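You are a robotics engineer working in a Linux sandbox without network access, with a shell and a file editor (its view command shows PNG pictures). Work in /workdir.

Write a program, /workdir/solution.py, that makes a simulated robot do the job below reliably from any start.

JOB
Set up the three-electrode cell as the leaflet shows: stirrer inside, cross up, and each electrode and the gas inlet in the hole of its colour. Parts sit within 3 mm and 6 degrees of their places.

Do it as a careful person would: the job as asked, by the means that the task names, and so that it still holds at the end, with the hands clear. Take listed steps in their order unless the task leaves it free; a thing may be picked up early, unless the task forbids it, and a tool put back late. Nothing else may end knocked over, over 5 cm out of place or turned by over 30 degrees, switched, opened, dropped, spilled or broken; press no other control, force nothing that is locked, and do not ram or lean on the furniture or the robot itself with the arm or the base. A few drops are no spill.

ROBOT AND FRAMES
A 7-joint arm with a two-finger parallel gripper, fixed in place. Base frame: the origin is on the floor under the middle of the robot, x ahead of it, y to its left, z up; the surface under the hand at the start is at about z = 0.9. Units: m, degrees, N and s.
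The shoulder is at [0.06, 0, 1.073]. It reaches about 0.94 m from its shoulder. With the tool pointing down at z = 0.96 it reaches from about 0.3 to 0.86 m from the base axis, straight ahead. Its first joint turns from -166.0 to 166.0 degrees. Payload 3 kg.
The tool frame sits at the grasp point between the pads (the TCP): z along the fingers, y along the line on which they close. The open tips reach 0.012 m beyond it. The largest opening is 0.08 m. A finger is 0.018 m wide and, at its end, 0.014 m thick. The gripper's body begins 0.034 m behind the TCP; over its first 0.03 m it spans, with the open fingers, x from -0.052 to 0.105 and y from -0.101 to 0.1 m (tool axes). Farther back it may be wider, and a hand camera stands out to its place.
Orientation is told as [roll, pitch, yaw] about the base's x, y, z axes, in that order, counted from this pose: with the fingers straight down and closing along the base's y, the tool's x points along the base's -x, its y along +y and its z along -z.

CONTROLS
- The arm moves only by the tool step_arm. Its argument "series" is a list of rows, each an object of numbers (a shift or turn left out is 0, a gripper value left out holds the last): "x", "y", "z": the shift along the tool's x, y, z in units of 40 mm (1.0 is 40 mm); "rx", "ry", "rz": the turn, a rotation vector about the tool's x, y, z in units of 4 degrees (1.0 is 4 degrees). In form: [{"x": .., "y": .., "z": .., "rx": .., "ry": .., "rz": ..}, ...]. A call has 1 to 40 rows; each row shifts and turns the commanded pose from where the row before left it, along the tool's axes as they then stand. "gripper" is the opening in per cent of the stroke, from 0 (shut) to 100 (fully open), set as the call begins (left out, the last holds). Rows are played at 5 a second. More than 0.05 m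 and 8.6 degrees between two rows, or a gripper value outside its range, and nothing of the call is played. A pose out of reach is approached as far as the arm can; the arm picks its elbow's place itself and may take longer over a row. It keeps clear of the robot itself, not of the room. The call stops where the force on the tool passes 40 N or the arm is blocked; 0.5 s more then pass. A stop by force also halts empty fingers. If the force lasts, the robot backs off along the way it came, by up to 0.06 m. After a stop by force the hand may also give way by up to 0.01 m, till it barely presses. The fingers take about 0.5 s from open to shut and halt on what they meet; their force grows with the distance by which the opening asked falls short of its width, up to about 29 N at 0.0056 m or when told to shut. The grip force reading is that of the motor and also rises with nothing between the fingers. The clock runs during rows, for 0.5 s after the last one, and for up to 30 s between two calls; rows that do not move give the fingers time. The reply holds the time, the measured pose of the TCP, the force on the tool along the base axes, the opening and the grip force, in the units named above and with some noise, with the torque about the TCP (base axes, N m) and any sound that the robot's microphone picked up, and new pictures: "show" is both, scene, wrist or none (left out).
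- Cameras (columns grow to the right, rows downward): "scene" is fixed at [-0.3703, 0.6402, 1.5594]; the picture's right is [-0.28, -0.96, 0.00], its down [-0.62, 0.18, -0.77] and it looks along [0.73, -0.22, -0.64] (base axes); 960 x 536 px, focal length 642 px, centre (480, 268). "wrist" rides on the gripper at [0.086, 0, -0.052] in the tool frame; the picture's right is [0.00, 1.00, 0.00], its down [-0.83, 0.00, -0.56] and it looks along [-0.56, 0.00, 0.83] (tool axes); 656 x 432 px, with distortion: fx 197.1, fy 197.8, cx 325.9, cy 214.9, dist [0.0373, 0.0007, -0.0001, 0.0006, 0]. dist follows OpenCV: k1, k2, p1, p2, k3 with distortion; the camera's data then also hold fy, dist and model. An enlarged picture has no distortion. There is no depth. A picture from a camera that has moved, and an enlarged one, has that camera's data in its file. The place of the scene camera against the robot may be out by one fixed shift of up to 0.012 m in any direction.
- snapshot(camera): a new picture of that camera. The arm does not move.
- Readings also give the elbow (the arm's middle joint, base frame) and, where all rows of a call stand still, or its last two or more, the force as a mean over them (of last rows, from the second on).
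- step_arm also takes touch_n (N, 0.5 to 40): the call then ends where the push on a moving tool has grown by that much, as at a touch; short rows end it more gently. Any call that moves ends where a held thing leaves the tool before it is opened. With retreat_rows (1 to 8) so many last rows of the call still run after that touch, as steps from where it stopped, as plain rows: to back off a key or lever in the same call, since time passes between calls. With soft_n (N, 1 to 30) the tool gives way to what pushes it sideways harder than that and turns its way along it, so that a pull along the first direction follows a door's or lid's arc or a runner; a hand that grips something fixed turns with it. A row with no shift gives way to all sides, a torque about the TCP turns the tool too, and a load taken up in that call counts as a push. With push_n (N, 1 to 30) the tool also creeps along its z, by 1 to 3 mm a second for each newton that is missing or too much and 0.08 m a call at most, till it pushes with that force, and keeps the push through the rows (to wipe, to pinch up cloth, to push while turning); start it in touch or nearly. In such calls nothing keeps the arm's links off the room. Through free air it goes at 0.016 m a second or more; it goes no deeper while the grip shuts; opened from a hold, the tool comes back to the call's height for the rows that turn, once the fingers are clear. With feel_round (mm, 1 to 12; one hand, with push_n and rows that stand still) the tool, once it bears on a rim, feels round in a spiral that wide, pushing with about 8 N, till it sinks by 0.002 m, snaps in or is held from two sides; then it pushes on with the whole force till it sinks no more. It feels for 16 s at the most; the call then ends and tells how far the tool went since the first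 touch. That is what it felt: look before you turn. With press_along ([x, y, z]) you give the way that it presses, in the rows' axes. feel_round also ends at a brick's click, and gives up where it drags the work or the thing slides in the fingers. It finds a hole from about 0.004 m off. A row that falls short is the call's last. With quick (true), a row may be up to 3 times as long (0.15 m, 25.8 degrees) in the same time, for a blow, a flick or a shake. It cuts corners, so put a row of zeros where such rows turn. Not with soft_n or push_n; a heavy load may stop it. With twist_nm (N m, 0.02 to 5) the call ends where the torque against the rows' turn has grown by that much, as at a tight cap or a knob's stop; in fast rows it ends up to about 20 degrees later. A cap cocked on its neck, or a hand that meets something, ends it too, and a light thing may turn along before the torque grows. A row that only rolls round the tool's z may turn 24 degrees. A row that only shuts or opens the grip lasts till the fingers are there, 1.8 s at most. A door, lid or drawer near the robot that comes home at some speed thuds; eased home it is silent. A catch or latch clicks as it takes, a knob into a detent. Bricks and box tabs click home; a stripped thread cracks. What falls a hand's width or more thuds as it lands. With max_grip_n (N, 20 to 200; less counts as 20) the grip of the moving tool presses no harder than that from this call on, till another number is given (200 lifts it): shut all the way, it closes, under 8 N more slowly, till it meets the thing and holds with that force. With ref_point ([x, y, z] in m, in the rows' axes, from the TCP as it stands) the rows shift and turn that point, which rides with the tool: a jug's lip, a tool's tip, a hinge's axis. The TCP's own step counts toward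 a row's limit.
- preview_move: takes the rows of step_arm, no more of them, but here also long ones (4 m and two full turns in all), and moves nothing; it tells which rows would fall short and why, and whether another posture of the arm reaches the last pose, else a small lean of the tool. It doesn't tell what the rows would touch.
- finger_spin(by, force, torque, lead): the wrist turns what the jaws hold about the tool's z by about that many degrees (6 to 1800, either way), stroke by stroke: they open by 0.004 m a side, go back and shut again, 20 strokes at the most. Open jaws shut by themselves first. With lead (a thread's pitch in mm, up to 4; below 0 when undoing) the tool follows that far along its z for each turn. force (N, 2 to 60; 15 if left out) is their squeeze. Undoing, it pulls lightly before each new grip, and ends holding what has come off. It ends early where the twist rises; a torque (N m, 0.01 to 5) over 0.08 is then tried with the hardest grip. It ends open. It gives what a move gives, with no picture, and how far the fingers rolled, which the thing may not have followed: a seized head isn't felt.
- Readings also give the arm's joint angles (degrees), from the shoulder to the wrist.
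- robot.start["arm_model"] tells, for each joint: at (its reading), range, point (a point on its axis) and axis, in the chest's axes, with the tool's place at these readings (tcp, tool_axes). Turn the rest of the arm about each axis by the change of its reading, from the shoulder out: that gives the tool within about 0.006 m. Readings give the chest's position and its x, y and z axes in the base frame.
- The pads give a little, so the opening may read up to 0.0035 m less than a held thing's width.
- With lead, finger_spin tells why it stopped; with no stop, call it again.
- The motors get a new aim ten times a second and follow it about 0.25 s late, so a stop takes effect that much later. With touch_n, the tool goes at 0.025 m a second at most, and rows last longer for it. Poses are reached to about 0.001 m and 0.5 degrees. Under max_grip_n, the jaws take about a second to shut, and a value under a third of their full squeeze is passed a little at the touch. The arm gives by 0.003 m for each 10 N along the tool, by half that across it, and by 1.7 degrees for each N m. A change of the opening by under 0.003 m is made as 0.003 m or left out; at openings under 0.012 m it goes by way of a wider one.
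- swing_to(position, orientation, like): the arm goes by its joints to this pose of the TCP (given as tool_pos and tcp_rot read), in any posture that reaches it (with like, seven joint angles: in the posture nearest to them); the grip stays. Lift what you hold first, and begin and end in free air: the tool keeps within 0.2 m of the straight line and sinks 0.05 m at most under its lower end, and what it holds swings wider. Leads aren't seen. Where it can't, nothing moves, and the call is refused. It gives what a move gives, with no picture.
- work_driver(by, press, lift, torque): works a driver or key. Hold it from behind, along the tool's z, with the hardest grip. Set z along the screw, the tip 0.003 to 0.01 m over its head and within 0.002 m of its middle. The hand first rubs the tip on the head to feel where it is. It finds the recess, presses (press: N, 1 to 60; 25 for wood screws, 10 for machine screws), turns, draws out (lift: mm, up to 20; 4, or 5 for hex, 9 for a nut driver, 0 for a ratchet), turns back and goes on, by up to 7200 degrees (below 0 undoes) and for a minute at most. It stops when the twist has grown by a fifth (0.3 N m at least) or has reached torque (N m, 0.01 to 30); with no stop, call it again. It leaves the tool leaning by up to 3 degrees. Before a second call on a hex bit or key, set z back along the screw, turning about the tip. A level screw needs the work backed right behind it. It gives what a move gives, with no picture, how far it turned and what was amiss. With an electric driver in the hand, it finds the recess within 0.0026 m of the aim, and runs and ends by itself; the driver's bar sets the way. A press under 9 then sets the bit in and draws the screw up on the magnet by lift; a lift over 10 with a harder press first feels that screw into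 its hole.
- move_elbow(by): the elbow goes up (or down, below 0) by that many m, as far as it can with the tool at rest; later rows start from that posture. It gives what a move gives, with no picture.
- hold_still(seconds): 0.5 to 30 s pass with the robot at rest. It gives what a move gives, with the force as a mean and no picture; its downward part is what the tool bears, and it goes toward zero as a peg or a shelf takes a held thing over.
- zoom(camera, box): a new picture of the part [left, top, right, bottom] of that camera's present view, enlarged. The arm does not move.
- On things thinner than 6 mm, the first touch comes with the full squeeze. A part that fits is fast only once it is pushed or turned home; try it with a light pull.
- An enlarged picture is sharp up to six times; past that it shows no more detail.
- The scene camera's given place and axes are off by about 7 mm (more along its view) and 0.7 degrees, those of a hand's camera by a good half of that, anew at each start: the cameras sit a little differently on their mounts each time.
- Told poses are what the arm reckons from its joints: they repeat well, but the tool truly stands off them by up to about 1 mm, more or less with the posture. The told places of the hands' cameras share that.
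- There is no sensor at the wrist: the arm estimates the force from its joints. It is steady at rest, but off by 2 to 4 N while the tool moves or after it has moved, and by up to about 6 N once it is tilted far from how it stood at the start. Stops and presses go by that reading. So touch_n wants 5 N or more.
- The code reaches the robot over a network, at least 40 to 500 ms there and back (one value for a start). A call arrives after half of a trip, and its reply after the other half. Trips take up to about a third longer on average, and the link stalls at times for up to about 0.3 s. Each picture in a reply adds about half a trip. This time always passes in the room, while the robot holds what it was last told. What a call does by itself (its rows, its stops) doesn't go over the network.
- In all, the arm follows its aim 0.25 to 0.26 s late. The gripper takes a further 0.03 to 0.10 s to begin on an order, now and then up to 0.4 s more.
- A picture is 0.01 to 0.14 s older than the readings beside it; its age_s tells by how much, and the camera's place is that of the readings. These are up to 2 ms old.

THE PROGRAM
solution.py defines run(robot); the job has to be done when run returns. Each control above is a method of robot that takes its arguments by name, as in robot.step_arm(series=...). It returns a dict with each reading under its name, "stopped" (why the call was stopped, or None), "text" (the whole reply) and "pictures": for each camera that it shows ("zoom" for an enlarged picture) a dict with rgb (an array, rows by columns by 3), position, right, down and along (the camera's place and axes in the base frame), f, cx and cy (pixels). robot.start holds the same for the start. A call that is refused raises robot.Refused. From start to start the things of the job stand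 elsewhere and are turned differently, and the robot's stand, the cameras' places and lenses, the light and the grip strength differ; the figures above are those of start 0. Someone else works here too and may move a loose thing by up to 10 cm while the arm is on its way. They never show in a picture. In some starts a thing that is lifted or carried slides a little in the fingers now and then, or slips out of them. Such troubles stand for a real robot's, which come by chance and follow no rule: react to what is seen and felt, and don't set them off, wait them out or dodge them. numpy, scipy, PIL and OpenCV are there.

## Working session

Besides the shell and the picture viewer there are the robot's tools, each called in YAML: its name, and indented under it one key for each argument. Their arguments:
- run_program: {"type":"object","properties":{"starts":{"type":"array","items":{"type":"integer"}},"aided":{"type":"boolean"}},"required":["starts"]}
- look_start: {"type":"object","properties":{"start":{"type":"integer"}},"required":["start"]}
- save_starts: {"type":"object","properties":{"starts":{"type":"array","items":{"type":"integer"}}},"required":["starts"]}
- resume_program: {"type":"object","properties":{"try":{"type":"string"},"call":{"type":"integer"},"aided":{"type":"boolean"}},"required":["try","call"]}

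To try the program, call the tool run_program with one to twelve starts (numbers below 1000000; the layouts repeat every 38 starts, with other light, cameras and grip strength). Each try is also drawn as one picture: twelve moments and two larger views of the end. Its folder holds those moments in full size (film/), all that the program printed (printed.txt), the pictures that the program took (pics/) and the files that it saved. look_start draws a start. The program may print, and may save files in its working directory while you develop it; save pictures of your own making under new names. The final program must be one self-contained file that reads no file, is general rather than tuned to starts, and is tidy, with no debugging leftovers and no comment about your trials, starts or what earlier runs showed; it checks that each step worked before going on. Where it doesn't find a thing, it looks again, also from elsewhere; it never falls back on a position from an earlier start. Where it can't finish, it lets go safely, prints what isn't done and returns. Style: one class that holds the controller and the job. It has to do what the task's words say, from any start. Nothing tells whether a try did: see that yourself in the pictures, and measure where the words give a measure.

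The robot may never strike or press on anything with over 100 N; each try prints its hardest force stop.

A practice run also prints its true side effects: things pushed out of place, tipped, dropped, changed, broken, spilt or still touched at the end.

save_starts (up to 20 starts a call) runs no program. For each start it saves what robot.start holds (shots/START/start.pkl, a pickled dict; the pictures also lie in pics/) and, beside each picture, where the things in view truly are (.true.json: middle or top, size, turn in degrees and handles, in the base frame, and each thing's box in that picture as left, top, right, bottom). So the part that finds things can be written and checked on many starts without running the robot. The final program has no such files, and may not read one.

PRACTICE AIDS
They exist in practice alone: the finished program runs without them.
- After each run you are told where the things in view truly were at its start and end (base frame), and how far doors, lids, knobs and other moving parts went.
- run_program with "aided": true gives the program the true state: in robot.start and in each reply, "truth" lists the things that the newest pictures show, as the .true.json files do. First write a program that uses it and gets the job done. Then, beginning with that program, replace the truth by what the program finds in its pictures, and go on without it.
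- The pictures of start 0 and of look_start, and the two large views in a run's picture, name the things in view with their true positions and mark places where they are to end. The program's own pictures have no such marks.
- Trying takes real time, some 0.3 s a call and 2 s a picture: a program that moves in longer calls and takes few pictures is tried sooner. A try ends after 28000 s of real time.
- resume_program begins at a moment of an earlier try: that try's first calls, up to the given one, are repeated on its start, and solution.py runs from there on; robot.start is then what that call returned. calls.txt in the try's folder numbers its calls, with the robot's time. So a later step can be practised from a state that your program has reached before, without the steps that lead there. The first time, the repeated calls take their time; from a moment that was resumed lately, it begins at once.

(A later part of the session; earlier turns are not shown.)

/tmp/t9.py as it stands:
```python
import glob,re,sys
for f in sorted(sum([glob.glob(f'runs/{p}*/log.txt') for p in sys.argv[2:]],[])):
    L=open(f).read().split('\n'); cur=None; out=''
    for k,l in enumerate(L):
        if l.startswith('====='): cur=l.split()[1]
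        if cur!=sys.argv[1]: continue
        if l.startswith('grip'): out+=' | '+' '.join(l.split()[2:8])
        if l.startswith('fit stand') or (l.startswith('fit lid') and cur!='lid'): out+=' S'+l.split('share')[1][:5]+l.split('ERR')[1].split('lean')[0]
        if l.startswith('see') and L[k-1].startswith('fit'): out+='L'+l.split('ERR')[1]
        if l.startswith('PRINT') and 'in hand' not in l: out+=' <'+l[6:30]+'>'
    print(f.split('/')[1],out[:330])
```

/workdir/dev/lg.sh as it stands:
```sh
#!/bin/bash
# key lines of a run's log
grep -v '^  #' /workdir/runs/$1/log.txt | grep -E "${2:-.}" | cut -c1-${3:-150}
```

```bash
cd /workdir; sed -n 1,300p dev/e_job.py
```

```text
    # ------------------------------------------------------------------ looking

    def aimed(self, eye, yaw, pitch):
        """The tool's pose that puts the camera at eye."""
        tool = frame(eye, yaw) @ frame(turn=(0, pitch, 0)) @ FINGERS_DOWN
        return tool @ frame(-self.mount[:3, 3])

    def go_to_see(self, point, distance, slant=30.0, rolls=(0, 45, -45, 90, -85, 135, 180)):
        """Takes the camera to where it sees a point from about this distance and slant."""
        azimuth = bearing(point - SHOULDER)
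        for further, flatter in ((0, 0), (40, 0), (40, 12), (100, 12), (130, 25), (200, 25)):
            for roll in rolls:
                yaw, angle = azimuth + roll, np.radians(slant + flatter)
                ray = heading(yaw) * np.sin(angle) - (0, 0, np.cos(angle))
                eye = point - ray * (distance + further)
                tool = self.aimed(eye, yaw, min(0.0, 36 - slant - flatter))
                if (self.in_reach(tool) and self.room(tool, self.gap) > 15
                        and self.distances(line(eye, point - 45 * ray, 30), ("glass",)).min() > 5):
                    return self.travel(tool)
        raise RuntimeError("no place to look from")

    def overlook(self, azimuth, radius, pitch):
        """Takes the camera high over the bench."""
        eye = (SHOULDER + radius * heading(azimuth)) * (1, 1, 0) + (0, 0, self.bench + 430)
        self.travel(self.aimed(eye, azimuth, pitch))

    def find_stand(self):
        """Finds the leaflet and the stand, starting where the scene camera looks; returns the view of them."""
        scene = self.robot.start["pictures"]["scene"]
        eye, ray = 1000 * np.array(scene["position"]), np.array(scene["along"])
        azimuth = bearing(eye + ray * (self.bench - eye[2]) / ray[2] - SHOULDER)
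        self.poses.pop("stand", None)
        for aside in (0, 25, -25, 55, -55, 10):
            self.overlook(azimuth + aside, 400, -10)
            view, middle = self.picture(), SHOULDER + 650 * heading(azimuth + aside)
            if self.find_leaflet(view, middle):
                stand = self.spot("stand", [view], LEVELS["stand"], middle, 400)
                if stand is not None:
                    self.poses["stand"] = stand
                    return view
        raise RuntimeError("the stand and the leaflet were not found")

    def calibrate(self):
        """Works out how the camera really sits on the hand, from views of the stand all round."""
        stand, views = self.poses["stand"], []
        azimuth = bearing(stand[:3, 3] - SHOULDER)
        for roll, pitch, aside, height in ((-60, 15, 0, 210), (0, 0, 90, 200), (0, 0, -90, 200),
                                           (0, -20, 0, 170), (90, 0, 0, 170), (180, 12, 0, 180)):
            tool = frame(stand[:3, 3] + (0, 0, 30), azimuth + roll) @ frame(turn=(0, pitch, 0))
            tool = tool @ frame((0, aside, height - 30)) @ FINGERS_DOWN
            if self.in_reach(tool) and self.room(tool, self.gap) > 15:
                self.travel(tool)
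                views.append(self.picture_of(stand, 85, 0, 40))
        fits = []
        for quarter in range(0, 360, 90):
            pose, _, mount = self.fit("stand", stand @ frame(yaw=quarter), views, (8, 8, 0.5, 0, 0, 3), 12,
                                      mount_spread=(4, 4, 5, 0.4, 0.4, 0.4))
            fits.append(([self.share(view, "stand", pose, mount, 1.0) for view in views], pose, mount))
        shares, stand, mount = max(fits, key=lambda fit: sum(fit[0]))
        if len(views) < 4 or min(shares) < 0.5:
            raise RuntimeError("the views of the stand do not agree")
        self.poses["stand"], self.mount, self.bench, self.calibrated = stand, mount, stand[2, 3], True

    def survey(self, needed):
        """Brings all poses up to date; looks from more places till the stand and a part are found."""
        azimuth = bearing(self.poses["stand"][:3, 3] - SHOULDER)
        missing = [name for name in ("stand", *STEPS) if name not in self.done and name != self.held]
        self.overview = []
        for aside, radius, pitch in ((0, 480, 3), (24, 500, 3), (-24, 500, 3), (8, 400, 15)):
            self.overlook(azimuth + aside, radius, pitch)
            views = [self.picture(corner, np.add(corner, 0.4))
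                     for corner in itertools.product((0.14, 0.46), (0, 0.28))]
            middle = SHOULDER + 640 * heading(azimuth + aside)
            self.overview += views
            for name in list(missing):
                pose = self.follow(name, views, 12) if name in self.poses else None
                if pose is None:
                    levels = LEVELS[name] if name in self.handled else LEVELS[name][:1]
                    pose = self.spot(name, views, levels, middle, 440)
                if pose is not None:
                    self.update(name, pose)
                    missing.remove(name)
            self.place_holder()
            self.feet += [pose[:2, 3] for pose in self.poses.values()]
            if "stand" not in missing and needed not in missing:
                return
        self.phantoms = []
        raise RuntimeError(f"the {TITLES['stand' if 'stand' in missing else needed]} was not found")

    def update(self, name, pose):
        """Takes a new pose for a thing; what sits on the stand goes along with it."""
        if name == "stand":
            for part in self.done:
                self.poses[part] = pose @ inv(self.poses[name]) @ self.poses[part]
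        self.poses[name] = pose

    def place_holder(self):
        """The holder stands under the row of electrodes that are still in it."""
        slots = {"blue": -60, "green": -20, "yellow": 20, "red": 60}
        known = [(slot, self.poses[name][:3, 3]) for name, slot in slots.items() if name in self.poses
                 and name not in self.handled]
        if len(known) > 1 or known and "holder" in self.poses:
            (first, start), (_, end) = known[0], known[-1]
            yaw = bearing(end - start if len(known) > 1 else self.poses["holder"][:3, 0])
            self.poses["holder"] = frame((*start[:2], self.bench), yaw) @ frame((-first, 0, 0))

    def close_view(self, name, pose, margin):
        wide, _, radius, _, _, high = SOLIDS[name][0]
        return self.picture_of(pose, 1.3 * wide + radius + margin, -18 * (name == self.held), high)

    def recheck(self, name, spread, margin=6.0):
        """Measures anew a thing that is in view from here."""
        view = self.close_view(name, self.poses[name], margin)
        pose, share, _ = self.fit(name, self.poses[name], [view], spread, 3)
        if share < 0.27:
            raise RuntimeError(f"the {TITLES[name]} is not where it was")
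        self.update(name, pose)

    # ------------------------------------------------------------------ choosing grips

    def place_of(self, name):
        """Where a part belongs."""
        if name in HOLES:
            return self.poses["lid"] @ frame((*HOLES[name], LID_TOP))
        height = {"glass": 0, "stirrer": GLASS_FLOOR, "lid": LID_SEAT - RING_FLOOR}[name]
        return self.poses["stand"] @ frame((0, 0, RING_FLOOR + height))

    def placings(self, name, in_hand, places):
        """Those of the places that the hand can bring a part to, as (merit, place), the best first.

        A grip that is still to be made has to leave more room than one that has been made.
        """
        options, known = [], self.poses.pop(name, None)
        near = ("lid", "holder") if name in HOLES else ("glass",) * (name == "stirrer")
        for place in places:
            tool = place @ inv(in_hand)
            if self.in_reach(tool) and self.in_reach(shifted(tool, (0, 0, GRIPS[name][4] + 22))):
                room = self.room(tool, GRIPS[name][3], near)
                if room > (0.5 if in_hand is self.in_hand else 2.0):
                    options.append((min(room, 15) - abs(self.roll(tool) - 20) / 400, place))
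        if known is not None:
            self.poses[name] = known
        return sorted(options, key=lambda option: -option[0])

    def seatings(self, name, in_hand):
        if 180 - lean_of(in_hand) > SLANTS[name][1]:
            return []
        place = shifted(self.place_of(name), (0, 0, STIRRER_FALL * (name == "stirrer")))
        yaws = range(0, 360, {"stirrer": 90, "lid": 360}.get(name, 5))
        return self.placings(name, in_hand, [place @ frame(yaw=yaw) for yaw in yaws])

    def floor_under(self, name, pose):
        return max(apply(pose, self.thing_points(name))[:, 2].min(), self.bench)

    def grips(self, name, pose, slant):
        """The grips at a slant to the part's axis that there is room for, as (merit, grip, opening).

        A grip is the tool's pose in the part's frame.
        """
        tips, _, opening, _, entry = GRIPS[name]
        yaws, lying = range(0, 360, 10), is_lying(pose)
        if name == "stirrer":
            tips, opening, yaws = (1.5, 40, yaws) if slant else (tips, opening, range(45, 360, 90))
        if name == "lid":
            yaws = [yaw for yaw in range(0, 360, 5) if 44 < yaw % 180 < 136]
        floor = self.floor_under(name, pose) if lying else self.bench
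        asides = (0, 3, -3) if name in HOLES else (0,)
        for pitch, yaw, aside in itertools.product({slant, -slant}, (0, 180) if lying else yaws, asides):
            pads = frame((0, 0, tips + 9 * abs(heading(slant)).sum()), yaw) @ frame(turn=(0, pitch, 0))
            tool = pose @ pads @ frame((aside, 0, 3)) @ FINGERS_DOWN
            lowest = apply(tool, [(-9, 0, 12), (9, 0, 12)])[:, 2].min()
            tool = shifted(tool, (0, 0, max(floor + 1.5 - lowest, 0)))
            way = [tool @ frame((0, 0, -back)) for back in (0, 25, HOVER)]
            lifted = shifted(tool, (0, 0, entry + 25 if name in HOLES and not lying else 15))
            if tool[2, 2] < -0.5 and all(self.in_reach(stop) for stop in (*way, lifted)):
                near = (name, "holder") if name in HOLES and not lying else (name,)
                room = min(self.room(stop, opening, near) for stop in way)
                if room > 2.5:
                    yield min(room, 20) - abs(self.roll(tool) - 10) / 60 - abs(aside) / 3, inv(pose) @ tool, opening

    def choose_grip(self, name, pose):
        """The best grip and its opening, and whether the part can go to its place in it; or None."""
        fallback, slants = None, [slant for slant in (0, 10, 20, 30, 38, 45, 52) if slant <= SLANTS[name][0]]
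        for slant in (45, 40, 50, 35, 55, 70, 90, 110) if is_lying(pose) else slants:
            options, seatings = [], {}
            for merit, grip, opening in self.grips(name, pose, slant):
                kind = round(grip[2, 0], 1), round(inv(grip)[0, 3]), round(bearing(grip[:3, 1])) * (name == "lid")
                if kind not in seatings:
                    seatings[kind] = self.seatings(name, inv(grip))[:1]
                options.append((bool(seatings[kind]), merit + sum(m for m, _ in seatings[kind]), grip, opening))
            if options:
                direct, _, grip, opening = max(options, key=lambda option: option[:2])
                if direct:
                    return grip, opening, True
                fallback = fallback or (grip, opening, False)
        return fallback

    def choose_touch(self, name, pose, spot, place, gap):
        """How best to set one finger tip down at a spot and take a part along to a place, as a grip; or None."""
        in_glass = name == "stirrer" and self.is_home(name)
        near = (name, "glass", "stand") if in_glass else (name,)
        ends = [shifted(pose, share * (place - pose)[:3, 3]) for share in (0, 0.25, 0.5, 0.75)] + [place]
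        nears = [() if is_lying(pose) else near] + [near] * 6
        best, best_room = None, 0.6
        for slant in (0,) if in_glass else (0, 15, 30, 45, 50, 55):
            for pitch, yaw, side, lead in itertools.product({slant, -slant}, range(0, 360, 4), (1, -1), (-4, 0, 4)):
                tip = np.array([-9 * np.sign(pitch), side * (gap / 2 + 7 + lead), 12])
                grip = inv(pose) @ frame(spot, yaw) @ frame(turn=(0, pitch, 0)) @ FINGERS_DOWN @ frame(-tip)
                way = [end @ grip for end in ends] + [end @ grip @ frame((0, 0, -HOVER)) for end in (pose, place)]
                rooms = (self.room(tool, gap, skip) if self.in_reach(tool) else 0 for tool, skip in zip(way, nears))
                rooms = list(itertools.takewhile(lambda room: room > 1, rooms))
                if len(rooms) == len(way):
                    if in_glass:
                        finger = apply(inv(place) @ pose @ grip, (self.finger + (0, gap / 2, 0)) * (1, side, 1))
                        rooms.append(26.4 - norm(finger[:, :2], axis=1).max())
                    if min(*rooms, 15) - abs(lead) / 10 > best_room:
                        best, best_room = grip, min(*rooms, 15) - abs(lead) / 10
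            if best_room > 4:
                break
        return best

    def strokes(self, name, pose):
        """Ways to move a part with a finger tip, as (spot, shift): from its top, or from beside one that rolls."""
        middle, (_, _, radius, _, _, high) = middle_of(name, pose), SOLIDS[name][0]
        if not is_lying(pose):
            return [(middle + (0, 0, high / 2), length * heading(angle))
                    for length in (45, 80) for angle in range(0, 360, 30) if name in ("stirrer", "lid")]
        floor = self.floor_under(name, pose) + 3.5
        low, top = min(solid[4] for solid in SOLIDS[name]), max(solid[5] for solid in SOLIDS[name])
        spots = apply(pose, [(0, 0, top + 14), (0, 0, low - 14), (0, radius + 16, high / 2), (0, -radius - 16, high / 2)])
        return [(np.array([*spot[:2], floor]), length * heading(bearing(middle - spot) + turn))
                for spot in spots for turn in (0, -35, 35) for length in (55, 95)]

    def choose_stroke(self, name, pose):
        """For a part that can't be gripped where it is: a touch, its opening and a freer place; or None."""
        points, options = apply(pose, self.thing_points(name)), []
        for spot, shift in self.strokes(name, pose):
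            first, *later = (self.distances(points + share * shift, (name,)).min() for share in (0, 0.3, 0.6, 1))
            outward = norm((pose[:3, 3] + shift - SHOULDER)[:2])
            if min(later) > min(first, 3) and self.distances(spot[None] + (0, 0, 8), (name,))[0] > 6:
                options.append((min(later[-1], 100) - max(outward - 780, 520 - outward, 0), spot, shifted(pose, shift)))
        for _, spot, place in sorted(options, key=lambda option: -option[0])[:10]:
            touch = self.choose_touch(name, pose, spot, place, 80)
            if touch is not None:
                return touch, 80, place
        return None

    def choose_hold(self, name):
        """How to take hold of a part: a grip and its opening, and the place to draw it to if it is only a touch."""
        grip = self.choose_grip(name, self.poses[name])
        return (*grip[:2], None) if grip else self.choose_stroke(name, self.poses[name])

    def free_spots(self):
        """Bare spots of the bench among the things on it, with room and within easy reach; the best first."""
        hull = cv2.convexHull(np.float32(self.feet))
        spots = np.array([(*(SHOULDER + radius * heading(azimuth))[:2], self.bench)
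                          for radius in range(440, 761, 40) for azimuth in range(-160, 160, 4)])
        inside = np.array([cv2.pointPolygonTest(hull, tuple(spot[:2]), True) for spot in spots])
        seen, dark = np.zeros((2, len(spots)), bool)
        cells = tuple(np.int32((spots[:, 1::-1] + 1000) / 4).T)
        for view in self.overview:
            rgb, shown = self.top_view(view, self.bench, (0, 0), 1000, 4.0)
            seen |= shown[cells]
            dark |= cv2.dilate(np.uint8(shown & (rgb.mean(2) < 0.68)), np.ones((21, 21), np.uint8))[cells] > 0
        merit = (np.minimum(self.distances(spots + (0, 0, 20)), 130) + np.minimum(inside, 0) / 3
                 - norm(spots - self.tool[:3, 3], axis=1) / 15 + 100 * (seen & ~dark))
        return [spots[k] for k in np.argsort(-merit) if inside[k] > -120][:16]

    def resting_places(self):
        """Places to set the held part down, from which it is a grip nearer to its own; the best first."""
        name, spots = self.held, self.free_spots()
        attitudes = [np.eye(4)] * (name not in HOLES)
        if name in HOLES or is_lying(self.picked_from):
            closing = bearing(inv(self.in_hand)[:3, 1])
            attitudes += [frame(turn=(0, 90, 0)) @ frame(yaw=side - closing) for side in (90, -90)]
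        for attitude, spot in itertools.product(attitudes, spots):
            attitude = shifted(attitude, (0, 0, -apply(attitude, self.thing_points(name))[:, 2].min()))
            turns = [frame(spot, yaw) @ attitude for yaw in range(0, 360, 30)]
            for _, place in self.placings(name, self.in_hand, turns)[:4]:
                choice = self.choose_grip(name, place)
                if choice and (choice[2] or is_lying(place) and lean_of(choice[0]) > 124):
                    yield place

    # ------------------------------------------------------------------ the steps

    def hover_over(self, name, aside):
        """Goes to where the fingers point at a part, or aside of there; returns the choice of hold."""
        choice = self.choose_hold(name)
        if choice is None and aside:
            return self.go_to_see(middle_of(name, self.poses[name]), 170)
        if choice is None:
            raise RuntimeError(f"there is no room to grip the {TITLES[name]}")
        hover = self.poses[name] @ choice[0] @ frame((0, 0, -HOVER))
        inward = -heading(bearing(hover[:3, 3] - SHOULDER))
        stops = [shifted(hover @ frame((0, side, -back)), inward * pull)
                 for pull in (0, 50) for back in (20, 60) for side in (75, -75)] * aside
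        self.travel(max(filter(self.in_reach, stops), key=lambda tool: min(self.room(tool, 80), 25), default=hover))
        return choice

    def measure(self, name):
```

```bash
cd /workdir; sed -n 300,600p dev/e_job.py; cat dev/z_debug.py
```

```text
    def measure(self, name):
        """Measures a part from two places and ends above it; returns the choice of hold."""
        views, sightings = [], []
        for aside, margin in ((True, 25), (False, 8)):
            choice = self.hover_over(name, aside)
            if aside:
                self.set_gap(80)
            views.append(self.close_view(name, self.poses[name], margin))
            sightings.append(self.follow(name, views[-1:], margin + 10))
            if sightings[-1] is None:
                self.phantoms = self.phantoms[-2:] + [(name, middle_of(name, self.poses.pop(name)))]
                raise RuntimeError(f"the {TITLES[name]} is not where it was")
            self.poses[name] = sightings[-1]
        points = [middle_of(name, sighting) for sighting in sightings]
        rays = [(point - self.eye(view)) / norm(point - self.eye(view)) for point, view in zip(points, views)]
        lengths = np.linalg.lstsq(np.c_[rays[0], -rays[1]], points[1] - points[0], rcond=None)[0]
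        pose = shifted(sightings[1], rays[1] * np.clip(lengths[1], -15, 15))
        axis = np.cross(*(np.cross(ray, sighting[:3, 2]) for ray, sighting in zip(rays, sightings)))
        if name in HOLES and is_lying(pose) and norm(axis) > 0.12:
            rise = np.degrees(np.arcsin(axis[2] / norm(axis))) * np.sign(axis @ pose[:3, 2])
            yaw = bearing(axis * (axis @ pose[:3, 2]))
            pose = frame(middle_of(name, pose), yaw) @ frame(turn=(0, 90 - rise, 0)) @ frame((0, 0, -12))
        if name == "stirrer":
            pose = pose @ frame(yaw=90 * round(turn_of(inv(pose) @ sightings[0])[2] / 90))
        tilt = {"lid": 8, "glass": 0.5, "stirrer": 0.5}.get(name, 4 if is_lying(pose) else 1.5)
        turn = 5 * (name in ("lid", "stirrer") or is_lying(pose))
        pose, share, _ = self.fit(shape_of(name, pose), pose, views, (3, 3, 3, tilt, tilt, turn), 2)
        if share < 0.65 * LEAST_SHARE[name]:
            raise RuntimeError(f"two views of the {TITLES[name]} do not agree")
        self.poses[name] = pose
        return choice

    def draw(self, pose, touch, place):
        """Takes a part from its pose to a place with the tip of one finger."""
        goal = pose @ touch
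        self.feel(goal, [-48 * goal[:3, 2], (0, 0, 5), (0, 0, -2)], (4, 4, 1))
        if (self.tool - goal)[2, 3] < 2:
            self.glide([place @ inv(pose) @ self.tool], 1.5, touch_n=15.0)
        self.glide([shifted(self.tool, (0, 0, 5)), self.tool @ frame((0, 0, -60))], 8)

    def pick(self, name, grip, opening):
        """Grips a part and lifts it."""
        self.set_gap(opening)
        pose = self.poses[name]
        goal = pose @ grip
        self.glide([goal @ frame((0, 0, 15 - HOVER))], 10)
        self.feel(goal, np.outer((-30, -10, 0), goal[:3, 2]), (5, 5, 4))
        if norm((goal - self.tool)[:3, 3]) > 2.5:
            raise RuntimeError(f"the fingers met something before they were round the {TITLES[name]}")
        width = 21.4 if name == "stirrer" and lean_of(grip) < 175 else GRIPS[name][1]
        # A stirrer that is centred first and held softly falls straight when it is let go.
        for gap in (width - 1.4, width + 5, width - 1.4) if name == "stirrer" else (0,):
            self.set_gap(gap)
        if abs(self.gap - width) > (0.9 if name == "stirrer" else 2.0):
            raise RuntimeError(f"the fingers did not close on the {TITLES[name]} as they should")
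        self.held, self.held_width, self.picked_from = name, self.gap, self.poses.pop(name)
        self.in_hand = inv(self.tool) @ pose
        self.in_hand[1, 3], self.sight_error = 0.0, np.eye(4)
        self.sight_error = self.see_in_hand() @ inv(self.in_hand)
        self.sight_error[1, 3] = 0.0
        if name in HOLES and not is_lying(pose):
            self.slots.setdefault(name, frame(pose[:3, 3]))
            self.glide([shifted(self.tool, (0, 0, GRIPS[name][4] + 25))], 8)
        else:
            self.withdraw(30)

    def see_in_hand(self):
        """The held part's pose in the tool's frame as the camera sees it; it may have sunk and swung."""
        name, pose = self.held, self.tool @ self.sight_error @ self.in_hand
        if name == "stirrer":
            return self.in_hand
        pads = apply(inv(pose) @ self.tool, (0, 0, 3))
        pivot = frame(apply(pose, (0, 0, pads[2])), bearing(self.tool[:3, 1]) - 90)
        shape, spread = name, (2, 0.3, 3, 0.4, 3, 3 * (name == "lid"))
        if name in HOLES:
            shape, spread = "held " + name, (0, 0.4, 3, 0, 5, 0)
        view = self.close_view(name, pose, 10)
        best, best_share = None, 0.25
        for swung, sunk in itertools.product((0, -15, 15), (0, 4, 8, 12, 16)):
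            if best_share < 1:
                guess = pivot @ frame(turn=(0, swung, 0)) @ frame((0, 0, -sunk)) @ inv(pivot) @ pose
                seen, share, _ = self.fit(shape, guess, [view], spread, 3, pivot)
                if share > best_share:
                    best, best_share = seen, share + 0.1
        if best is None:
            raise RuntimeError(f"the {TITLES[name]} is not to be seen in the fingers")
        return inv(self.tool) @ best

    def measure_in_hand(self):
        """Takes account of how the part has moved in the fingers; returns whether it has moved much."""
        seen = inv(self.sight_error) @ self.see_in_hand()
        slid = middle_of(self.held, seen) - middle_of(self.held, self.in_hand)
        swung = norm(turn_of(seen @ inv(self.in_hand))) > 3.0
        self.in_hand = seen if swung else shifted(self.in_hand, slid if norm(slid[::2]) > 1 else (0, slid[1], 0))
        return swung or norm(slid) > 4

    def lower(self, place, entry, beyond):
        """Lowers the held part to a place and a little beyond, slowly at its entry; returns whether it touched."""
        goal = place @ inv(self.in_hand)
        self.glide([shifted(goal, (0, 0, entry + 16))], 10)
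        lead = apply(self.in_hand, (0, 0, -46 * (self.held in HOLES)))
        stages = np.outer((entry + 8, entry + 2, entry - 6, -beyond), (0, 0, 1))
        return self.feel(goal, stages, (4, 4, 1.5, 3), lead)

    def miss(self, place):
        return (self.tool @ self.in_hand - place)[:3, 3]

    def insert(self, place):
        """Lowers the held part into its seat, feeling round if it bears on a rim; returns whether it is in."""
        name, entry = self.held, GRIPS[self.held][4]
        self.lower(place, entry, 0 if name == "stirrer" else 2.5)
        for _ in range(2 * (name in ("glass", "lid"))):
            if self.miss(place)[2] > 2.0 and norm(self.miss(place)[:2]) < 4:
                self.play([{"z": 0.0}] * 3, push_n=9.0, feel_round=2.5, press_along=(-self.tool[2, :3]).tolist())
                self.feel(shifted(self.tool, (0, 0, -self.miss(place)[2])), [(0, 0, -2.5)], [3])
        if self.miss(place)[2] > 2.5 or norm(self.miss(place)[:2]) > 4:
            self.glide([shifted(self.tool, (0, 0, entry + 22 - self.miss(place)[2]))], 8)
            return False
        return True

    def let_go(self):
        name, self.held = self.held, None
        self.poses[name] = self.tool @ self.in_hand
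        self.set_gap(self.gap + GRIPS[name][3] - GRIPS[name][1])
        self.glide([self.tool @ frame((0, 0, -60))], 12)

    def bring(self, find_seatings, base=None):
        """Takes the held part into a seat on a base and lets it go there; returns the seat, or None.

        An electrode's tip that misses its hole is tried to either side across the pads, where its
        place is least sure.
        """
        name = self.held
        nudges = [0, 0, 1.5, -1.5, 3, -3] if name in HOLES else [0, 0, 0]
        for _ in range(len(nudges) + 3):
            seatings = find_seatings()
            if not seatings or not nudges:
                break
            place = seatings[0][1]
            self.travel(shifted(place, (0, 0, HOVERS.get(name, 68))) @ inv(self.in_hand))
            if base and (self.tool @ self.mount)[2, 2] < -0.55:
                on_base = inv(self.poses[base]) @ place
                self.recheck(base, (1.5, 1.5, 0.3, 0.2, 0.2, 1) if base == "lid" else (1.5, 1.5, 0, 0, 0, 1))
                place = self.poses[base] @ on_base
            across = heading(bearing(self.tool[:3, 1]) + 90)
            if not self.measure_in_hand() and self.insert(shifted(place, nudges.pop(0) * across)):
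                self.let_go()
                return place
        return None

    def put_down(self):
        """Sets the held part down where it can be gripped anew."""
        name = self.held
        if name in self.slots:
            turns = [self.slots[name] @ frame(yaw=yaw) for yaw in range(0, 360, 10)]
            if self.bring(lambda: self.placings(name, self.in_hand, turns)) is not None:
                return
        for place in itertools.islice(self.resting_places(), 3):
            self.travel(shifted(place, (0, 0, 30)) @ inv(self.in_hand))
            if not self.measure_in_hand() and self.lower(place, 4, 7):
                return self.let_go()
        self.set_down_anyhow()

    def look_at_place(self, name):
        """The pose of a part that is at or near its place, as seen from close by."""
        self.poses[name] = place = self.place_of(name)
        self.go_to_see(apply(place, (0, 0, SOLIDS[name][0][5])), 170, {"glass": 12, "stirrer": 6}.get(name, 30))
        view = self.close_view(name, place, 18)
        if name == "stirrer":
            pose = self.follow(name, [view], 17)
        else:
            shape = "seated glass" if name == "glass" else name
            pose, share, _ = self.fit(shape, place, [view], (2, 2, 0, 0, 0, 2 * (name == "lid")), 3)
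            pose = pose if share > 0.55 and norm((pose - place)[:3, 3]) < 3 else None
        if pose is None:
            del self.poses[name]
            raise RuntimeError(f"the {TITLES[name]} does not sit in its place")
        return pose

    def confirm(self, name):
        """Makes sure that a part sits in its place."""
        pose, place = self.look_at_place(name), self.place_of(name)
        if name == "lid":
            self.poses[name] = pose
        for tries_left in (3, 2, 1, 0) if name == "stirrer" else ():
            pose = pose @ frame(yaw=90 * round(turn_of(inv(pose) @ place)[2] / 90))
            slack = 1.0 if tries_left else 1.5
            if norm((pose - place)[:2, 3]) < 2 * slack and abs(turn_of(inv(pose) @ place)[2]) < 4 * slack:
                break
            if not tries_left:
                raise RuntimeError("the stirrer is not in the middle of the glass")
            touch = self.choose_touch(name, pose, apply(pose, (0, 0, 13)), place, 56)
            if touch is None:
                raise RuntimeError("there is no room to centre the stirrer")
            self.set_gap(56)
            self.travel(pose @ touch @ frame((0, 0, -60)))
            self.draw(pose, touch, place)
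            pose = self.look_at_place(name)
        self.done.append(name)

    def is_home(self, name):
        """Whether a part has been found in its seat, as after a fall."""
        off = (self.poses[name] - self.place_of(name))[:3, 3]
        return name in self.handled and norm(off[:2]) < (20 if name == "stirrer" else 5) and abs(off[2]) < 3

    def install(self, name):
        """Brings a part to its place, or to where it can be gripped better."""
        self.survey(name)
        if not self.held and not self.is_home(name):
            grip, opening, place = self.measure(name)
            self.handled.add(name)
            if place is not None:
                return self.draw(self.poses[name], grip, place)
            self.pick(name, grip, opening)
        base = "lid" if name in HOLES else "stand"
        if self.held and self.bring(lambda: self.seatings(name, self.in_hand), base) is None:
            return self.put_down()
        self.confirm(name)

    def back_off(self):
        """Takes the hand up and away from whatever it is close to."""
        if self.tool[2, 3] < self.bench + 200:
            if not self.held:
                self.set_gap(min(max(self.gap + 8, 24), 80))
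            self.glide([self.tool @ frame((0, 0, -HOVER))], 12)

    def persist(self, step, finished, tries=TRIES):
        """Repeats a step, whatever goes wrong in it, till it is finished or the tries are used up."""
        for _ in range(tries):
            if finished():
                break
            try:
                self.back_off()
                step()
            except (RuntimeError, self.robot.Refused) as trouble:
                print(f"Trouble: {trouble}.")

    def get_bearings(self):
        self.glide([shifted(self.tool, (0, 0, max(1255 - self.tool[2, 3], 0)))], 40)
        view = self.find_stand()
        self.calibrate()
        self.find_leaflet(view, self.poses["leaflet"][:3, 3])

    def set_down_anyhow(self):
        """Lowers the held part as it hangs onto a bare spot and lets it go."""
        name, spot = self.held, self.free_spots()[0]
        pose = self.tool @ self.in_hand
        foot = np.array([*pose[:2, 3], apply(pose, self.thing_points(name))[:, 2].min()])
        self.travel(shifted(self.tool, spot - foot + (0, 0, 30)))
        self.feel(self.tool, [(0, 0, -45)], [3])
        self.let_go()

    def do_steps(self, names):
        for name in names:
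            if STEPS[name] in ("stand", *self.done):
                self.persist(lambda: self.install(name), lambda: name in self.done)
                self.persist(self.put_down, lambda: not self.held, 1)
                self.persist(self.set_down_anyhow, lambda: not self.held, 2)

    def run(self):
        self.persist(self.get_bearings, lambda: self.calibrated, 5)
        if self.calibrated:
            self.do_steps(STEPS)
            for name in [name for name in HOLES if name in self.done]:
                self.done.remove(name)
                self.persist(lambda: self.confirm(name), lambda: name in self.done, 1)
                self.do_steps([name])
            azimuth = bearing(self.poses["stand"][:3, 3] - SHOULDER)
            self.persist(lambda: self.overlook(azimuth, 480, 3), lambda: self.tool[2, 3] > self.bench + 330, 3)
        left = [TITLES[name] for name in STEPS if name not in self.done]
        print(f"Not in place: {', '.join(left)}." if left else "The cell is set up.")


def run(robot):
    CellBuilder(robot).run()


# ---- development only
import pickle, time, traceback, builtins
NAMES={'stand':'cell stand','glass':'glass cell','stirrer':'stirrer disc','lid':'cell lid','yellow':'gas inlet','blue':'reference electrode','red':'counter electrode','green':'working electrode','leaflet':'electrode cell leaflet','holder':'electrode holder'}
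def true_pose(name,truth):
    t=truth[NAMES[name]]; c=np.array(t['centre'])*1000; z=t['foot_top_z'][0]*1000
    off={'stand':-7,'lid':-14.5,'leaflet':-96.5}.get(name,0)
    return frame((c[0],c[1],z+(46 if name in HOLES else 0)),t['yaw'])@frame((0,off,0))
def err(name,P,T,digits=1):
    if P is None: return 'None'
    name=name.split()[-1]
    if NAMES[name] not in T: return '?'
    Q=true_pose(name,T); per=90 if name=='stirrer' else 360
    e=(P[:3,3]-Q[:3,3]); a=(bearing(P[:3,0])-bearing(Q[:3,0])+per/2)%per-per/2
    return ' '.join(f'{x:.{digits}f}' for x in e)+(f' a{a:.1f}' if name in('stand','lid','stirrer','leaflet') else '')+(f' lean {lean_of(P):.1f}/{T[NAMES[name]]["tilt"]}' if name!='leaflet' else '')
LOG=[]
def log(*a):
    LOG.append(' '.join(str(x) for x in a))
_seen=[]
def print(*a):
    log('PRINT',*a); t=' '.join(map(str,a))
    if not t.startswith('in hand') and t not in _seen[-2:]: builtins.print(t)
    _seen.append(t)
class Spy:
    def __init__(s,r): s.r=r; s.start=r.start; s.Refused=r.Refused; s.n=0; s.truth={t['name']:t for t in r.start.get('truth',[])}; s.t=0; s.cur=None; s.since={}; s.seen={}; s.last=r.start
    def __getattr__(s,k):
        f=getattr(s.r,k)
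        def g(**kw):
            s.n+=1; r=f(**kw); s.last=r; s.t=r.get('t',s.t)
            for t in r.get('truth',[]):
                o=s.truth.get(t['name'])
                if o and t['name']!=NAMES.get(s.cur) and norm(np.subtract(o['centre'],t['centre']))>0.004 and s.seen.get(t['name'],99)>=s.since.get(t['name'],0): print('MOVED',t['name'],f't{s.seen.get(t["name"],0):.0f}-{s.t:.0f} cur',s.cur,(1000*np.subtract(t['centre'],o['centre'])).round(),t['yaw']-o['yaw'],t['tilt'])
                s.truth[t['name']]=t; s.seen[t['name']]=s.t
            if k=='step_arm':
                extra=[l for l in r['text'].split('\n') if l and not l.startswith(('t:','tool_pos','tcp_rot','force','ft_','grip_w','finger_f','joint','elbow','chest'))]
                log(f'  #{s.n} t{r["t"]:.0f} rows {len(kw["series"])}',{a:b for a,b in kw.items() if a!='series'} or '',np.round(np.array(r['tool_pos'])*1000,1),r['tcp_rot'],'F',r['force'],'w',r['grip_width'],r['finger_force'],' | '.join(extra)[:260])
            return r
        return g
class Debug(CellBuilder):
    views=[]; depth=0; fits=[]
    def develop(s,shot):
        v=super().develop(shot); v['n']=s.robot.n
        s.views.append(dict(n=s.robot.n,shot={k:x for k,x in shot.items() if k!='rgb'},tool=s.tool.copy(),gap=s.gap,truth=dict(s.robot.truth),mount=s.mount.copy(),held=s.held,in_hand=s.in_hand,poses=dict(s.poses),white=s.white,bench=s.bench))
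        return v
    def glide(s,corners,pace,**o):
        r=super().glide(corners,pace,**o); e=inv(s.tool)@corners[-1]; LOG[-1]+=f' err {e[:3,3].round(1)} {turn_of(e).round(1)}'; return r
    def fit(s,name,pose,views,*a,**k):
        r=super().fit(name,pose,views,*a,**k)
        if not s.depth and not (name=="stand" and len(views)>2 and r[1]<0.3):
            log('fit',name,[v['n'] for v in views],f'share {r[1]:.2f} moved',(r[0]-pose)[:3,3].round(1),'ERR',err(name,r[0],s.robot.truth))
            s.fits.append((name,[v['n'] for v in views],r[0],r[2],r[1]))
        return r
    def best_fit(s,name,cands):
        s.depth+=1; r=super().best_fit(name,cands); s.depth-=1; ns=sorted({v['n'] for v,_ in cands})
        log('spot',name,ns,len(cands),'ERR',err(name,r,s.robot.truth))
        if r is not None and len(ns)==1: s.fits.append((name,ns,r,s.mount,0))
        return r
    def see_in_hand(s):
        s.depth+=1
        try: r=super().see_in_hand()
        finally: s.depth-=1
        b=s.sight_error@s.in_hand; nm='held '+s.held if s.held in HOLES else s.held
        if s.held=='stirrer': log('stirrer prior ERR',err(s.held,s.tool@s.in_hand,s.robot.truth)); return r
        s.fits.append((nm,[s.robot.n],s.tool@r,s.mount,0))
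        log('see',s.held,s.robot.n,(middle_of(s.held,r)-middle_of(s.held,b)).round(1),turn_of(r@inv(b)).round(1),'prior ERR',err(s.held,s.tool@s.in_hand,s.robot.truth)); return r
    def hover_over(s,name,aside):
        r=super().hover_over(name,aside)
        if r is None: return r
        t=s.poses[name]@r[0]
        if not aside: log('grip',name,'r',round(norm(t[:2,3]-SHOULDER[:2])),'roll',round(s.roll(t)),'slant',round(180-lean_of(r[0])),r[1],r[2] is None,'room',round(s.room(t,r[1],(name,'holder')),1))
        return r
    def put_down(s):
        print('relay',s.held); return super().put_down()
    def insert(s,place):
        r=super().insert(place)
        if not r: print('not in',s.held)
        return r
    def play(s,rows,**o):
        if 'feel_round' in o: print('feel',s.held)
        return super().play(rows,**o)
    def find_leaflet(s,*a):
        r=super().find_leaflet(*a); log('leaflet',r,err('leaflet',s.poses.get('leaflet'),s.robot.truth)); return r
    def calibrate(s):
        m=s.mount.copy(); super().calibrate(); d=inv(m)@s.mount; log('mount',d[:3,3].round(1),turn_of(d).round(2),'bench',round(s.bench,2))
    def measure_in_hand(s,*a,**k):
        b=s.in_hand.copy(); r=super().measure_in_hand(*a,**k); (print if norm((s.in_hand-b)[:3:2,3])>0 else lambda *a:0)('in hand',s.held,s.in_hand[:3,3].round(1),'change',(s.in_hand-b)[:3,3].round(1),turn_of(s.in_hand@inv(b)).round(1)); return r
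    def draw(s,pose,press,place):
        print('draw',s.robot.cur,(place-pose)[:2,3].round(1),turn_of(inv(place)@pose)[2].round(),'slant',round(180-lean_of(pose@press))); return super().draw(pose,press,place)
    def install(s,name):
        log('=====',name); s.robot.since[NAMES.get(s.robot.cur)]=s.robot.t+.1; s.robot.cur=name; return super().install(name)
def run(robot):
    spy=Spy(robot); c=Debug(spy); t=time.process_time()
    try: c.run()
    except Exception: print(traceback.format_exc()[-700:])
    if c.calibrated: c.picture()
    print('cpu',round(time.process_time()-t),'t',round(spy.t),'calls',spy.n)
    open('log.txt','w').write('\n'.join(LOG)+'\n'); pickle.dump((c.views,c.fits),open('views.pkl','wb'))
```

```bash
cd /workdir; sed -n 98,135p dev/c_see.py; dev/lg.sh 031_start49 | head -90; python3 /tmp/t9.py glass 031
```

```text
                    (colour, arc(6, 23, near + 105, near + 255, count=12))]
        found = []
        for z, sense, face_shows in ((0.1, 1, eye[2] < 0), (23.9, -1, eye[2] > 24)):
            start, way = near + 180 * face_shows, sense * (-1 if face_shows else 1)
            found += [(colour, arc(5.5, z, start + first, start + first + 40, count=12)[::way]) for first in (-63, 23)]
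        if name.startswith("lying"):
            found += sides(colour, 6, 2, 22) + sides("either", 3, -17, -2)
            found += sides("either", 1.5 if colour == "yellow" else 3, -41, -22)
        return found

    def edges(self, view, name, pose, mount, reach):
        """For points along a thing's outlines: the edge found across each, within reach of it."""
        eye = apply(inv(pose), (view["tool"] @ mount)[:3, 3])
        width = max(reach * view["lens"][0, 0] / norm(eye), 2.5)
        pitch = max(0.5, width / 16)
        steps = np.arange(-int(width / pitch) - 5, int(width / pitch) + 6) * pitch
        found = []
        for kind, points, *shows in self.outlines(name, eye):
            pixels = self.project(view, apply(pose, points), mount)
            along = np.gradient(pixels, axis=0)
            left = along[:, ::-1] * (1, -1) / (norm(along, axis=1, keepdims=True) + 1e-9)
            grid = np.float32(pixels[:, None] + left[:, None] * steps[:, None])
            strip = cv2.remap(view["rgb"], grid[..., 0], grid[..., 1], cv2.INTER_LINEAR,
                              borderMode=cv2.BORDER_REPLICATE) @ np.array(MIXES[kind])
            strip = gaussian_filter1d(uniform_filter1d(strip, 3, axis=0), 0.8, axis=1)
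            if kind == "line":
                strength = (strip[:, :-8] + strip[:, 8:]) / 2 - strip[:, 4:-4]
            else:
                strength = strip[:, 5:-3] - strip[:, 3:-5]
                strength = np.abs(strength) if kind == "either" else strength
            offsets = steps[4:-4]
            best = (strength / (1 + (offsets / width) ** 2))[:, 1:-1].argmax(1) + 1
            before, peak, after = (strength[np.arange(len(best)), best + k] for k in (-1, 0, 1))
            bend = np.minimum(before - 2 * peak + after, -1e-9)
            offset = offsets[best] + pitch * np.clip((before - after) / bend / 2, -1, 1)
            keep = ((pixels > 2) & (pixels < np.array(view["free"].shape[::-1]) - 3)).all(1)
            keep &= shows[0] if shows else True
            found.append(np.c_[points, left, pixels + left * offset[:, None], offset, peak > 0.004][keep])
leaflet True ?
spot stand [3] 8 ERR 7.6 15.3 0.0 a-89.8 lean 0.0/0
fit stand [5, 7, 9, 11, 13, 15] share 0.47 moved [ 3.8 -5.8  0.2] ERR 11.4 9.5 0.2 a179.3 lean 0.0/0
mount [ 0.4 -4.7 14. ] [ 0.45 -0.55  0.61] bench 900.18
leaflet True 1.4 0.2 0.2 a-0.4
===== glass
spot stand [19, 20, 21, 22] 4 ERR 11.9 9.8 0.2 a179.2 lean 0.0/0
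spot glass [19, 20, 21, 22] 41 ERR -0.6 1.2 0.2 lean 0.0/0
spot stirrer [20, 21, 22] 47 ERR 0.8 2.0 0.2 a1.3 lean 0.0/0
spot lid [20, 21, 22] 7 ERR 0.1 3.6 -1.7 a-0.5 lean 0.2/0
spot yellow [20, 21, 22] 9 ERR 0.9 0.1 0.2 lean 0.0/0
spot blue [20, 21, 22] 5 ERR 0.8 0.3 0.2 lean 0.0/0
spot red [20, 21, 22] 13 ERR 0.3 -0.1 0.2 lean 0.0/0
spot green [20, 21, 22] 5 ERR 0.3 0.2 0.2 lean 0.0/0
spot glass [25] 4 ERR -0.6 0.4 0.2 lean 0.0/0
grip glass r 558 roll 7 slant 0 80 True room 24.0
spot glass [27] 3 ERR -0.2 0.4 0.2 lean 0.0/0
fit glass [25, 27] share 0.77 moved [-0.2 -0.1  0.1] ERR -0.2 0.5 -0.1 lean 0.1/0
see glass 34 [ 0.2  0.  -0.1] [ 0.1  0.1 -0. ] prior ERR 1.0 0.4 -0.1 lean 0.1/0
fit stand [37] share 0.67 moved [-1.  -0.8  0. ] ERR 10.9 9.0 0.2 a179.3 lean 0.0/0
see glass 38 [-0.1  0.   0.1] [ 0.  -0.1 -0. ] prior ERR -0.4 -0.5 0.1 lean 0.5/0
PRINT feel glass
PRINT feel glass
PRINT not in glass
fit stand [49] share 0.64 moved [0.8 0.6 0. ] ERR 11.7 9.6 0.2 a179.2 lean 0.0/0
see glass 50 [ 0.3  0.1 -0.4] [-0.2  0.6  0. ] prior ERR 0.7 0.2 0.9 lean 0.2/0
PRINT feel glass
PRINT feel glass
PRINT not in glass
fit stand [61] share 0.62 moved [-0.4 -0.3  0. ] ERR 11.3 9.3 0.2 a179.3 lean 0.0/0
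see glass 62 [ 0.1 -0.  -0.3] [-0.1  0.4  0. ] prior ERR -0.2 -0.1 -0.1 lean 0.2/0
PRINT feel glass
PRINT feel glass
PRINT not in glass
PRINT relay glass
see glass 73 [-0. -0.  0.] [-0.1  0.   0. ] prior ERR -0.1 0.8 1.0 lean 0.6/0
===== glass
spot stand [84, 85, 86, 87] 4 ERR 11.8 9.4 0.2 a179.3 lean 0.0/0
spot glass [84, 85, 86, 87] 5 ERR -0.2 0.2 0.1 lean 0.0/0
spot stirrer [84, 85, 86, 87] 5 ERR 0.6 1.0 0.2 a0.8 lean 0.0/0
spot lid [84, 85, 86, 87] 6 ERR -0.3 2.3 -2.6 a-0.2 lean 0.2/0
spot yellow [84, 85, 86, 87] 5 ERR 1.4 0.2 0.2 lean 0.0/0
spot blue [84, 85, 86, 87] 5 ERR 1.1 0.4 0.2 lean 0.0/0
spot red [84, 85, 86, 87] 5 ERR 0.9 0.1 0.2 lean 0.0/0
spot green [84, 85, 86, 87] 5 ERR 0.7 0.3 0.2 lean 0.0/0
spot glass [90] 4 ERR -0.2 0.0 0.1 lean 0.0/0
grip glass r 480 roll 10 slant 0 80 True room 24.0
spot glass [92] 3 ERR 0.0 0.2 0.1 lean 0.0/0
fit glass [90, 92] share 0.84 moved [ 0.   0.  -0.1] ERR 0.1 0.2 -0.1 lean 0.2/0
see glass 99 [ 0.2 -0.2 -0.3] [ 0.4  0.2 -0. ] prior ERR 0.4 -0.1 -0.1 lean 0.2/0
fit stand [102] share 0.59 moved [-0.7 -0.3  0. ] ERR 11.1 9.0 0.2 a179.3 lean 0.0/0
see glass 103 [-0.1 -0.1  0. ] [-0.1  0.2  0. ] prior ERR 0.8 -0.1 0.4 lean 0.2/1
PRINT feel glass
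PRINT feel glass
PRINT not in glass
fit stand [114] share 0.77 moved [-0.1  0.1  0. ] ERR 11.0 9.1 0.2 a179.3 lean 0.0/0
see glass 115 [-0.2  0.1 -0.1] [-0.2 -0.2 -0. ] prior ERR -0.3 0.2 0.1 lean 0.3/0
PRINT feel glass
PRINT feel glass
PRINT not in glass
fit stand [126] share 0.55 moved [ 0.4 -0.1  0. ] ERR 11.3 9.0 0.2 a179.3 lean 0.0/0
see glass 127 [ 0.2  0.1 -0.5] [-0.5  0.3  0. ] prior ERR 0.3 -0.4 -0.4 lean 0.3/0
PRINT feel glass
PRINT feel glass
PRINT not in glass
PRINT relay glass
see glass 139 [-0.2 -0.   0. ] [-0.3 -0.2 -0. ] prior ERR 0.8 -0.1 -0.6 lean 0.3/0
===== glass
spot stand [150, 151, 152, 153] 4 ERR 11.9 9.3 0.2 a179.3 lean 0.0/0
spot glass [150, 151, 152, 153] 5 ERR 0.1 0.3 -0.5 lean 0.0/0
spot stirrer [150, 151, 152, 153] 5 ERR 0.7 1.2 0.2 a0.3 lean 0.0/0
spot lid [150, 151, 152, 153] 6 ERR -0.4 3.0 -2.7 a-0.4 lean 0.4/0
spot yellow [150, 151, 152, 153] 5 ERR 1.5 -0.1 0.2 lean 0.0/0
spot blue [150, 151, 152, 153] 5 ERR 1.2 0.2 0.2 lean 0.0/0
spot red [150, 151, 152, 153] 5 ERR 1.0 -0.3 0.2 lean 0.0/0
spot green [150, 151, 152, 153] 5 ERR 0.8 0.0 0.2 lean 0.0/0
spot glass [156] 4 ERR 0.7 0.3 -0.5 lean 0.0/0
grip glass r 480 roll 10 slant 0 80 True room 24.0
spot glass [158] 3 ERR 0.5 0.3 -0.5 lean 0.0/0
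fit glass [156, 158] share 0.83 moved [0.1 0.1 0.1] ERR 0.5 0.3 -0.1 lean 0.1/0
see glass 165 [ 0.3 -0.1 -0.3] [0.1 0.7 0. ] prior ERR 0.0 -0.4 -0.1 lean 0.1/0
fit stand [168] share 0.59 moved [-0.7  0.1  0. ] ERR 11.2 9.4 0.2 a179.3 lean 0.0/0
see glass 169 [-0.2 -0.   0.2] [-0.1 -0.3 -0. ] prior ERR 0.1 -0.2 0.4 lean 0.1/0
PRINT feel glass
PRINT feel glass
PRINT not in glass
fit stand [180] share 0.58 moved [-0.  -0.1  0. ] ERR 11.2 9.3 0.2 a179.3 lean 0.0/0
see glass 181 [-0.1  0.  -0. ] [-0.3  0.  -0. ] prior ERR 0.4 0.0 0.4 lean 0.0/0
PRINT feel glass
PRINT feel glass
031_start38  | r 606 roll 15 slant 0 <Trouble: two views of th> | r 606 roll 15 slant 0 S 0.95 0.4 -0.4 0.6 a0.3 L -0.2 -0.4 0.9 lean 0.2/0
031_start40  | r 821 roll 12 slant 10 S 0.95 0.6 -0.5 0.1 a0.6 L 1.1 -0.3 0.1 lean 0.1/0
031_start41  | r 764 roll 5 slant 0 S 0.95 0.9 -0.3 0.3 a0.4 L 0.5 -0.5 -0.4 lean 0.4/0
031_start43  | r 646 roll 15 slant 0 S 1.00 0.3 -0.4 0.6 a0.2 L 0.1 -0.3 0.9 lean 0.2/0
031_start44  | r 736 roll -74 slant 20 S 0.96 -0.2 0.2 -0.1 a-0.0 L 1.4 0.2 1.2 lean 0.2/0
031_start45  | r 434 roll 13 slant 0 S 0.96 -0.2 0.2 0.9 a-0.1 L 0.0 -0.2 0.9 lean 0.5/1
031_start46  | r 657 roll 7 slant 0 S 0.93 -0.1 0.0 0.7 a-0.0 L -0.5 -0.3 0.2 lean 0.3/0
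031_start47  | r 585 roll 7 slant 0 S 0.98 -0.1 0.4 0.5 a0.3 L -0.4 0.1 -0.1 lean 0.3/0
031_start48  | r 574 roll 7 slant 0 S 0.98 -0.4 -0.5 0.1 a-0.3 L 0.4 0.5 -1.0 lean 0.4/0
031_start49  | r 558 roll 7 slant 0 S 0.67 10.9 9.0 0.2 a179.3 L -0.4 -0.5 0.1 lean 0.5/0 <feel glass> <feel glass> <not in glass> S 0.64 11.7 9.6 0.2 a179.2 L 0.7 0.2 0.9 lean 0.2/0 <feel glass> <feel glass> <not in glass> S 0.62 11.3 9.3 0.2 a179.3 L -0.2 -0.1 -0.1 lean 0.2/0 <feel glass> <feel glass> <not in glass> <relay glass> | r 480 
031_start51  | r 766 roll 10 slant 0 S 0.93 0.3 0.4 0.3 a0.5 L -0.3 0.2 0.7 lean 0.1/0
031_start53  | r 536 roll 10 slant 0 S 0.89 0.6 -0.5 0.3 a0.2 L 0.4 -0.8 -0.6 lean 0.2/0
```

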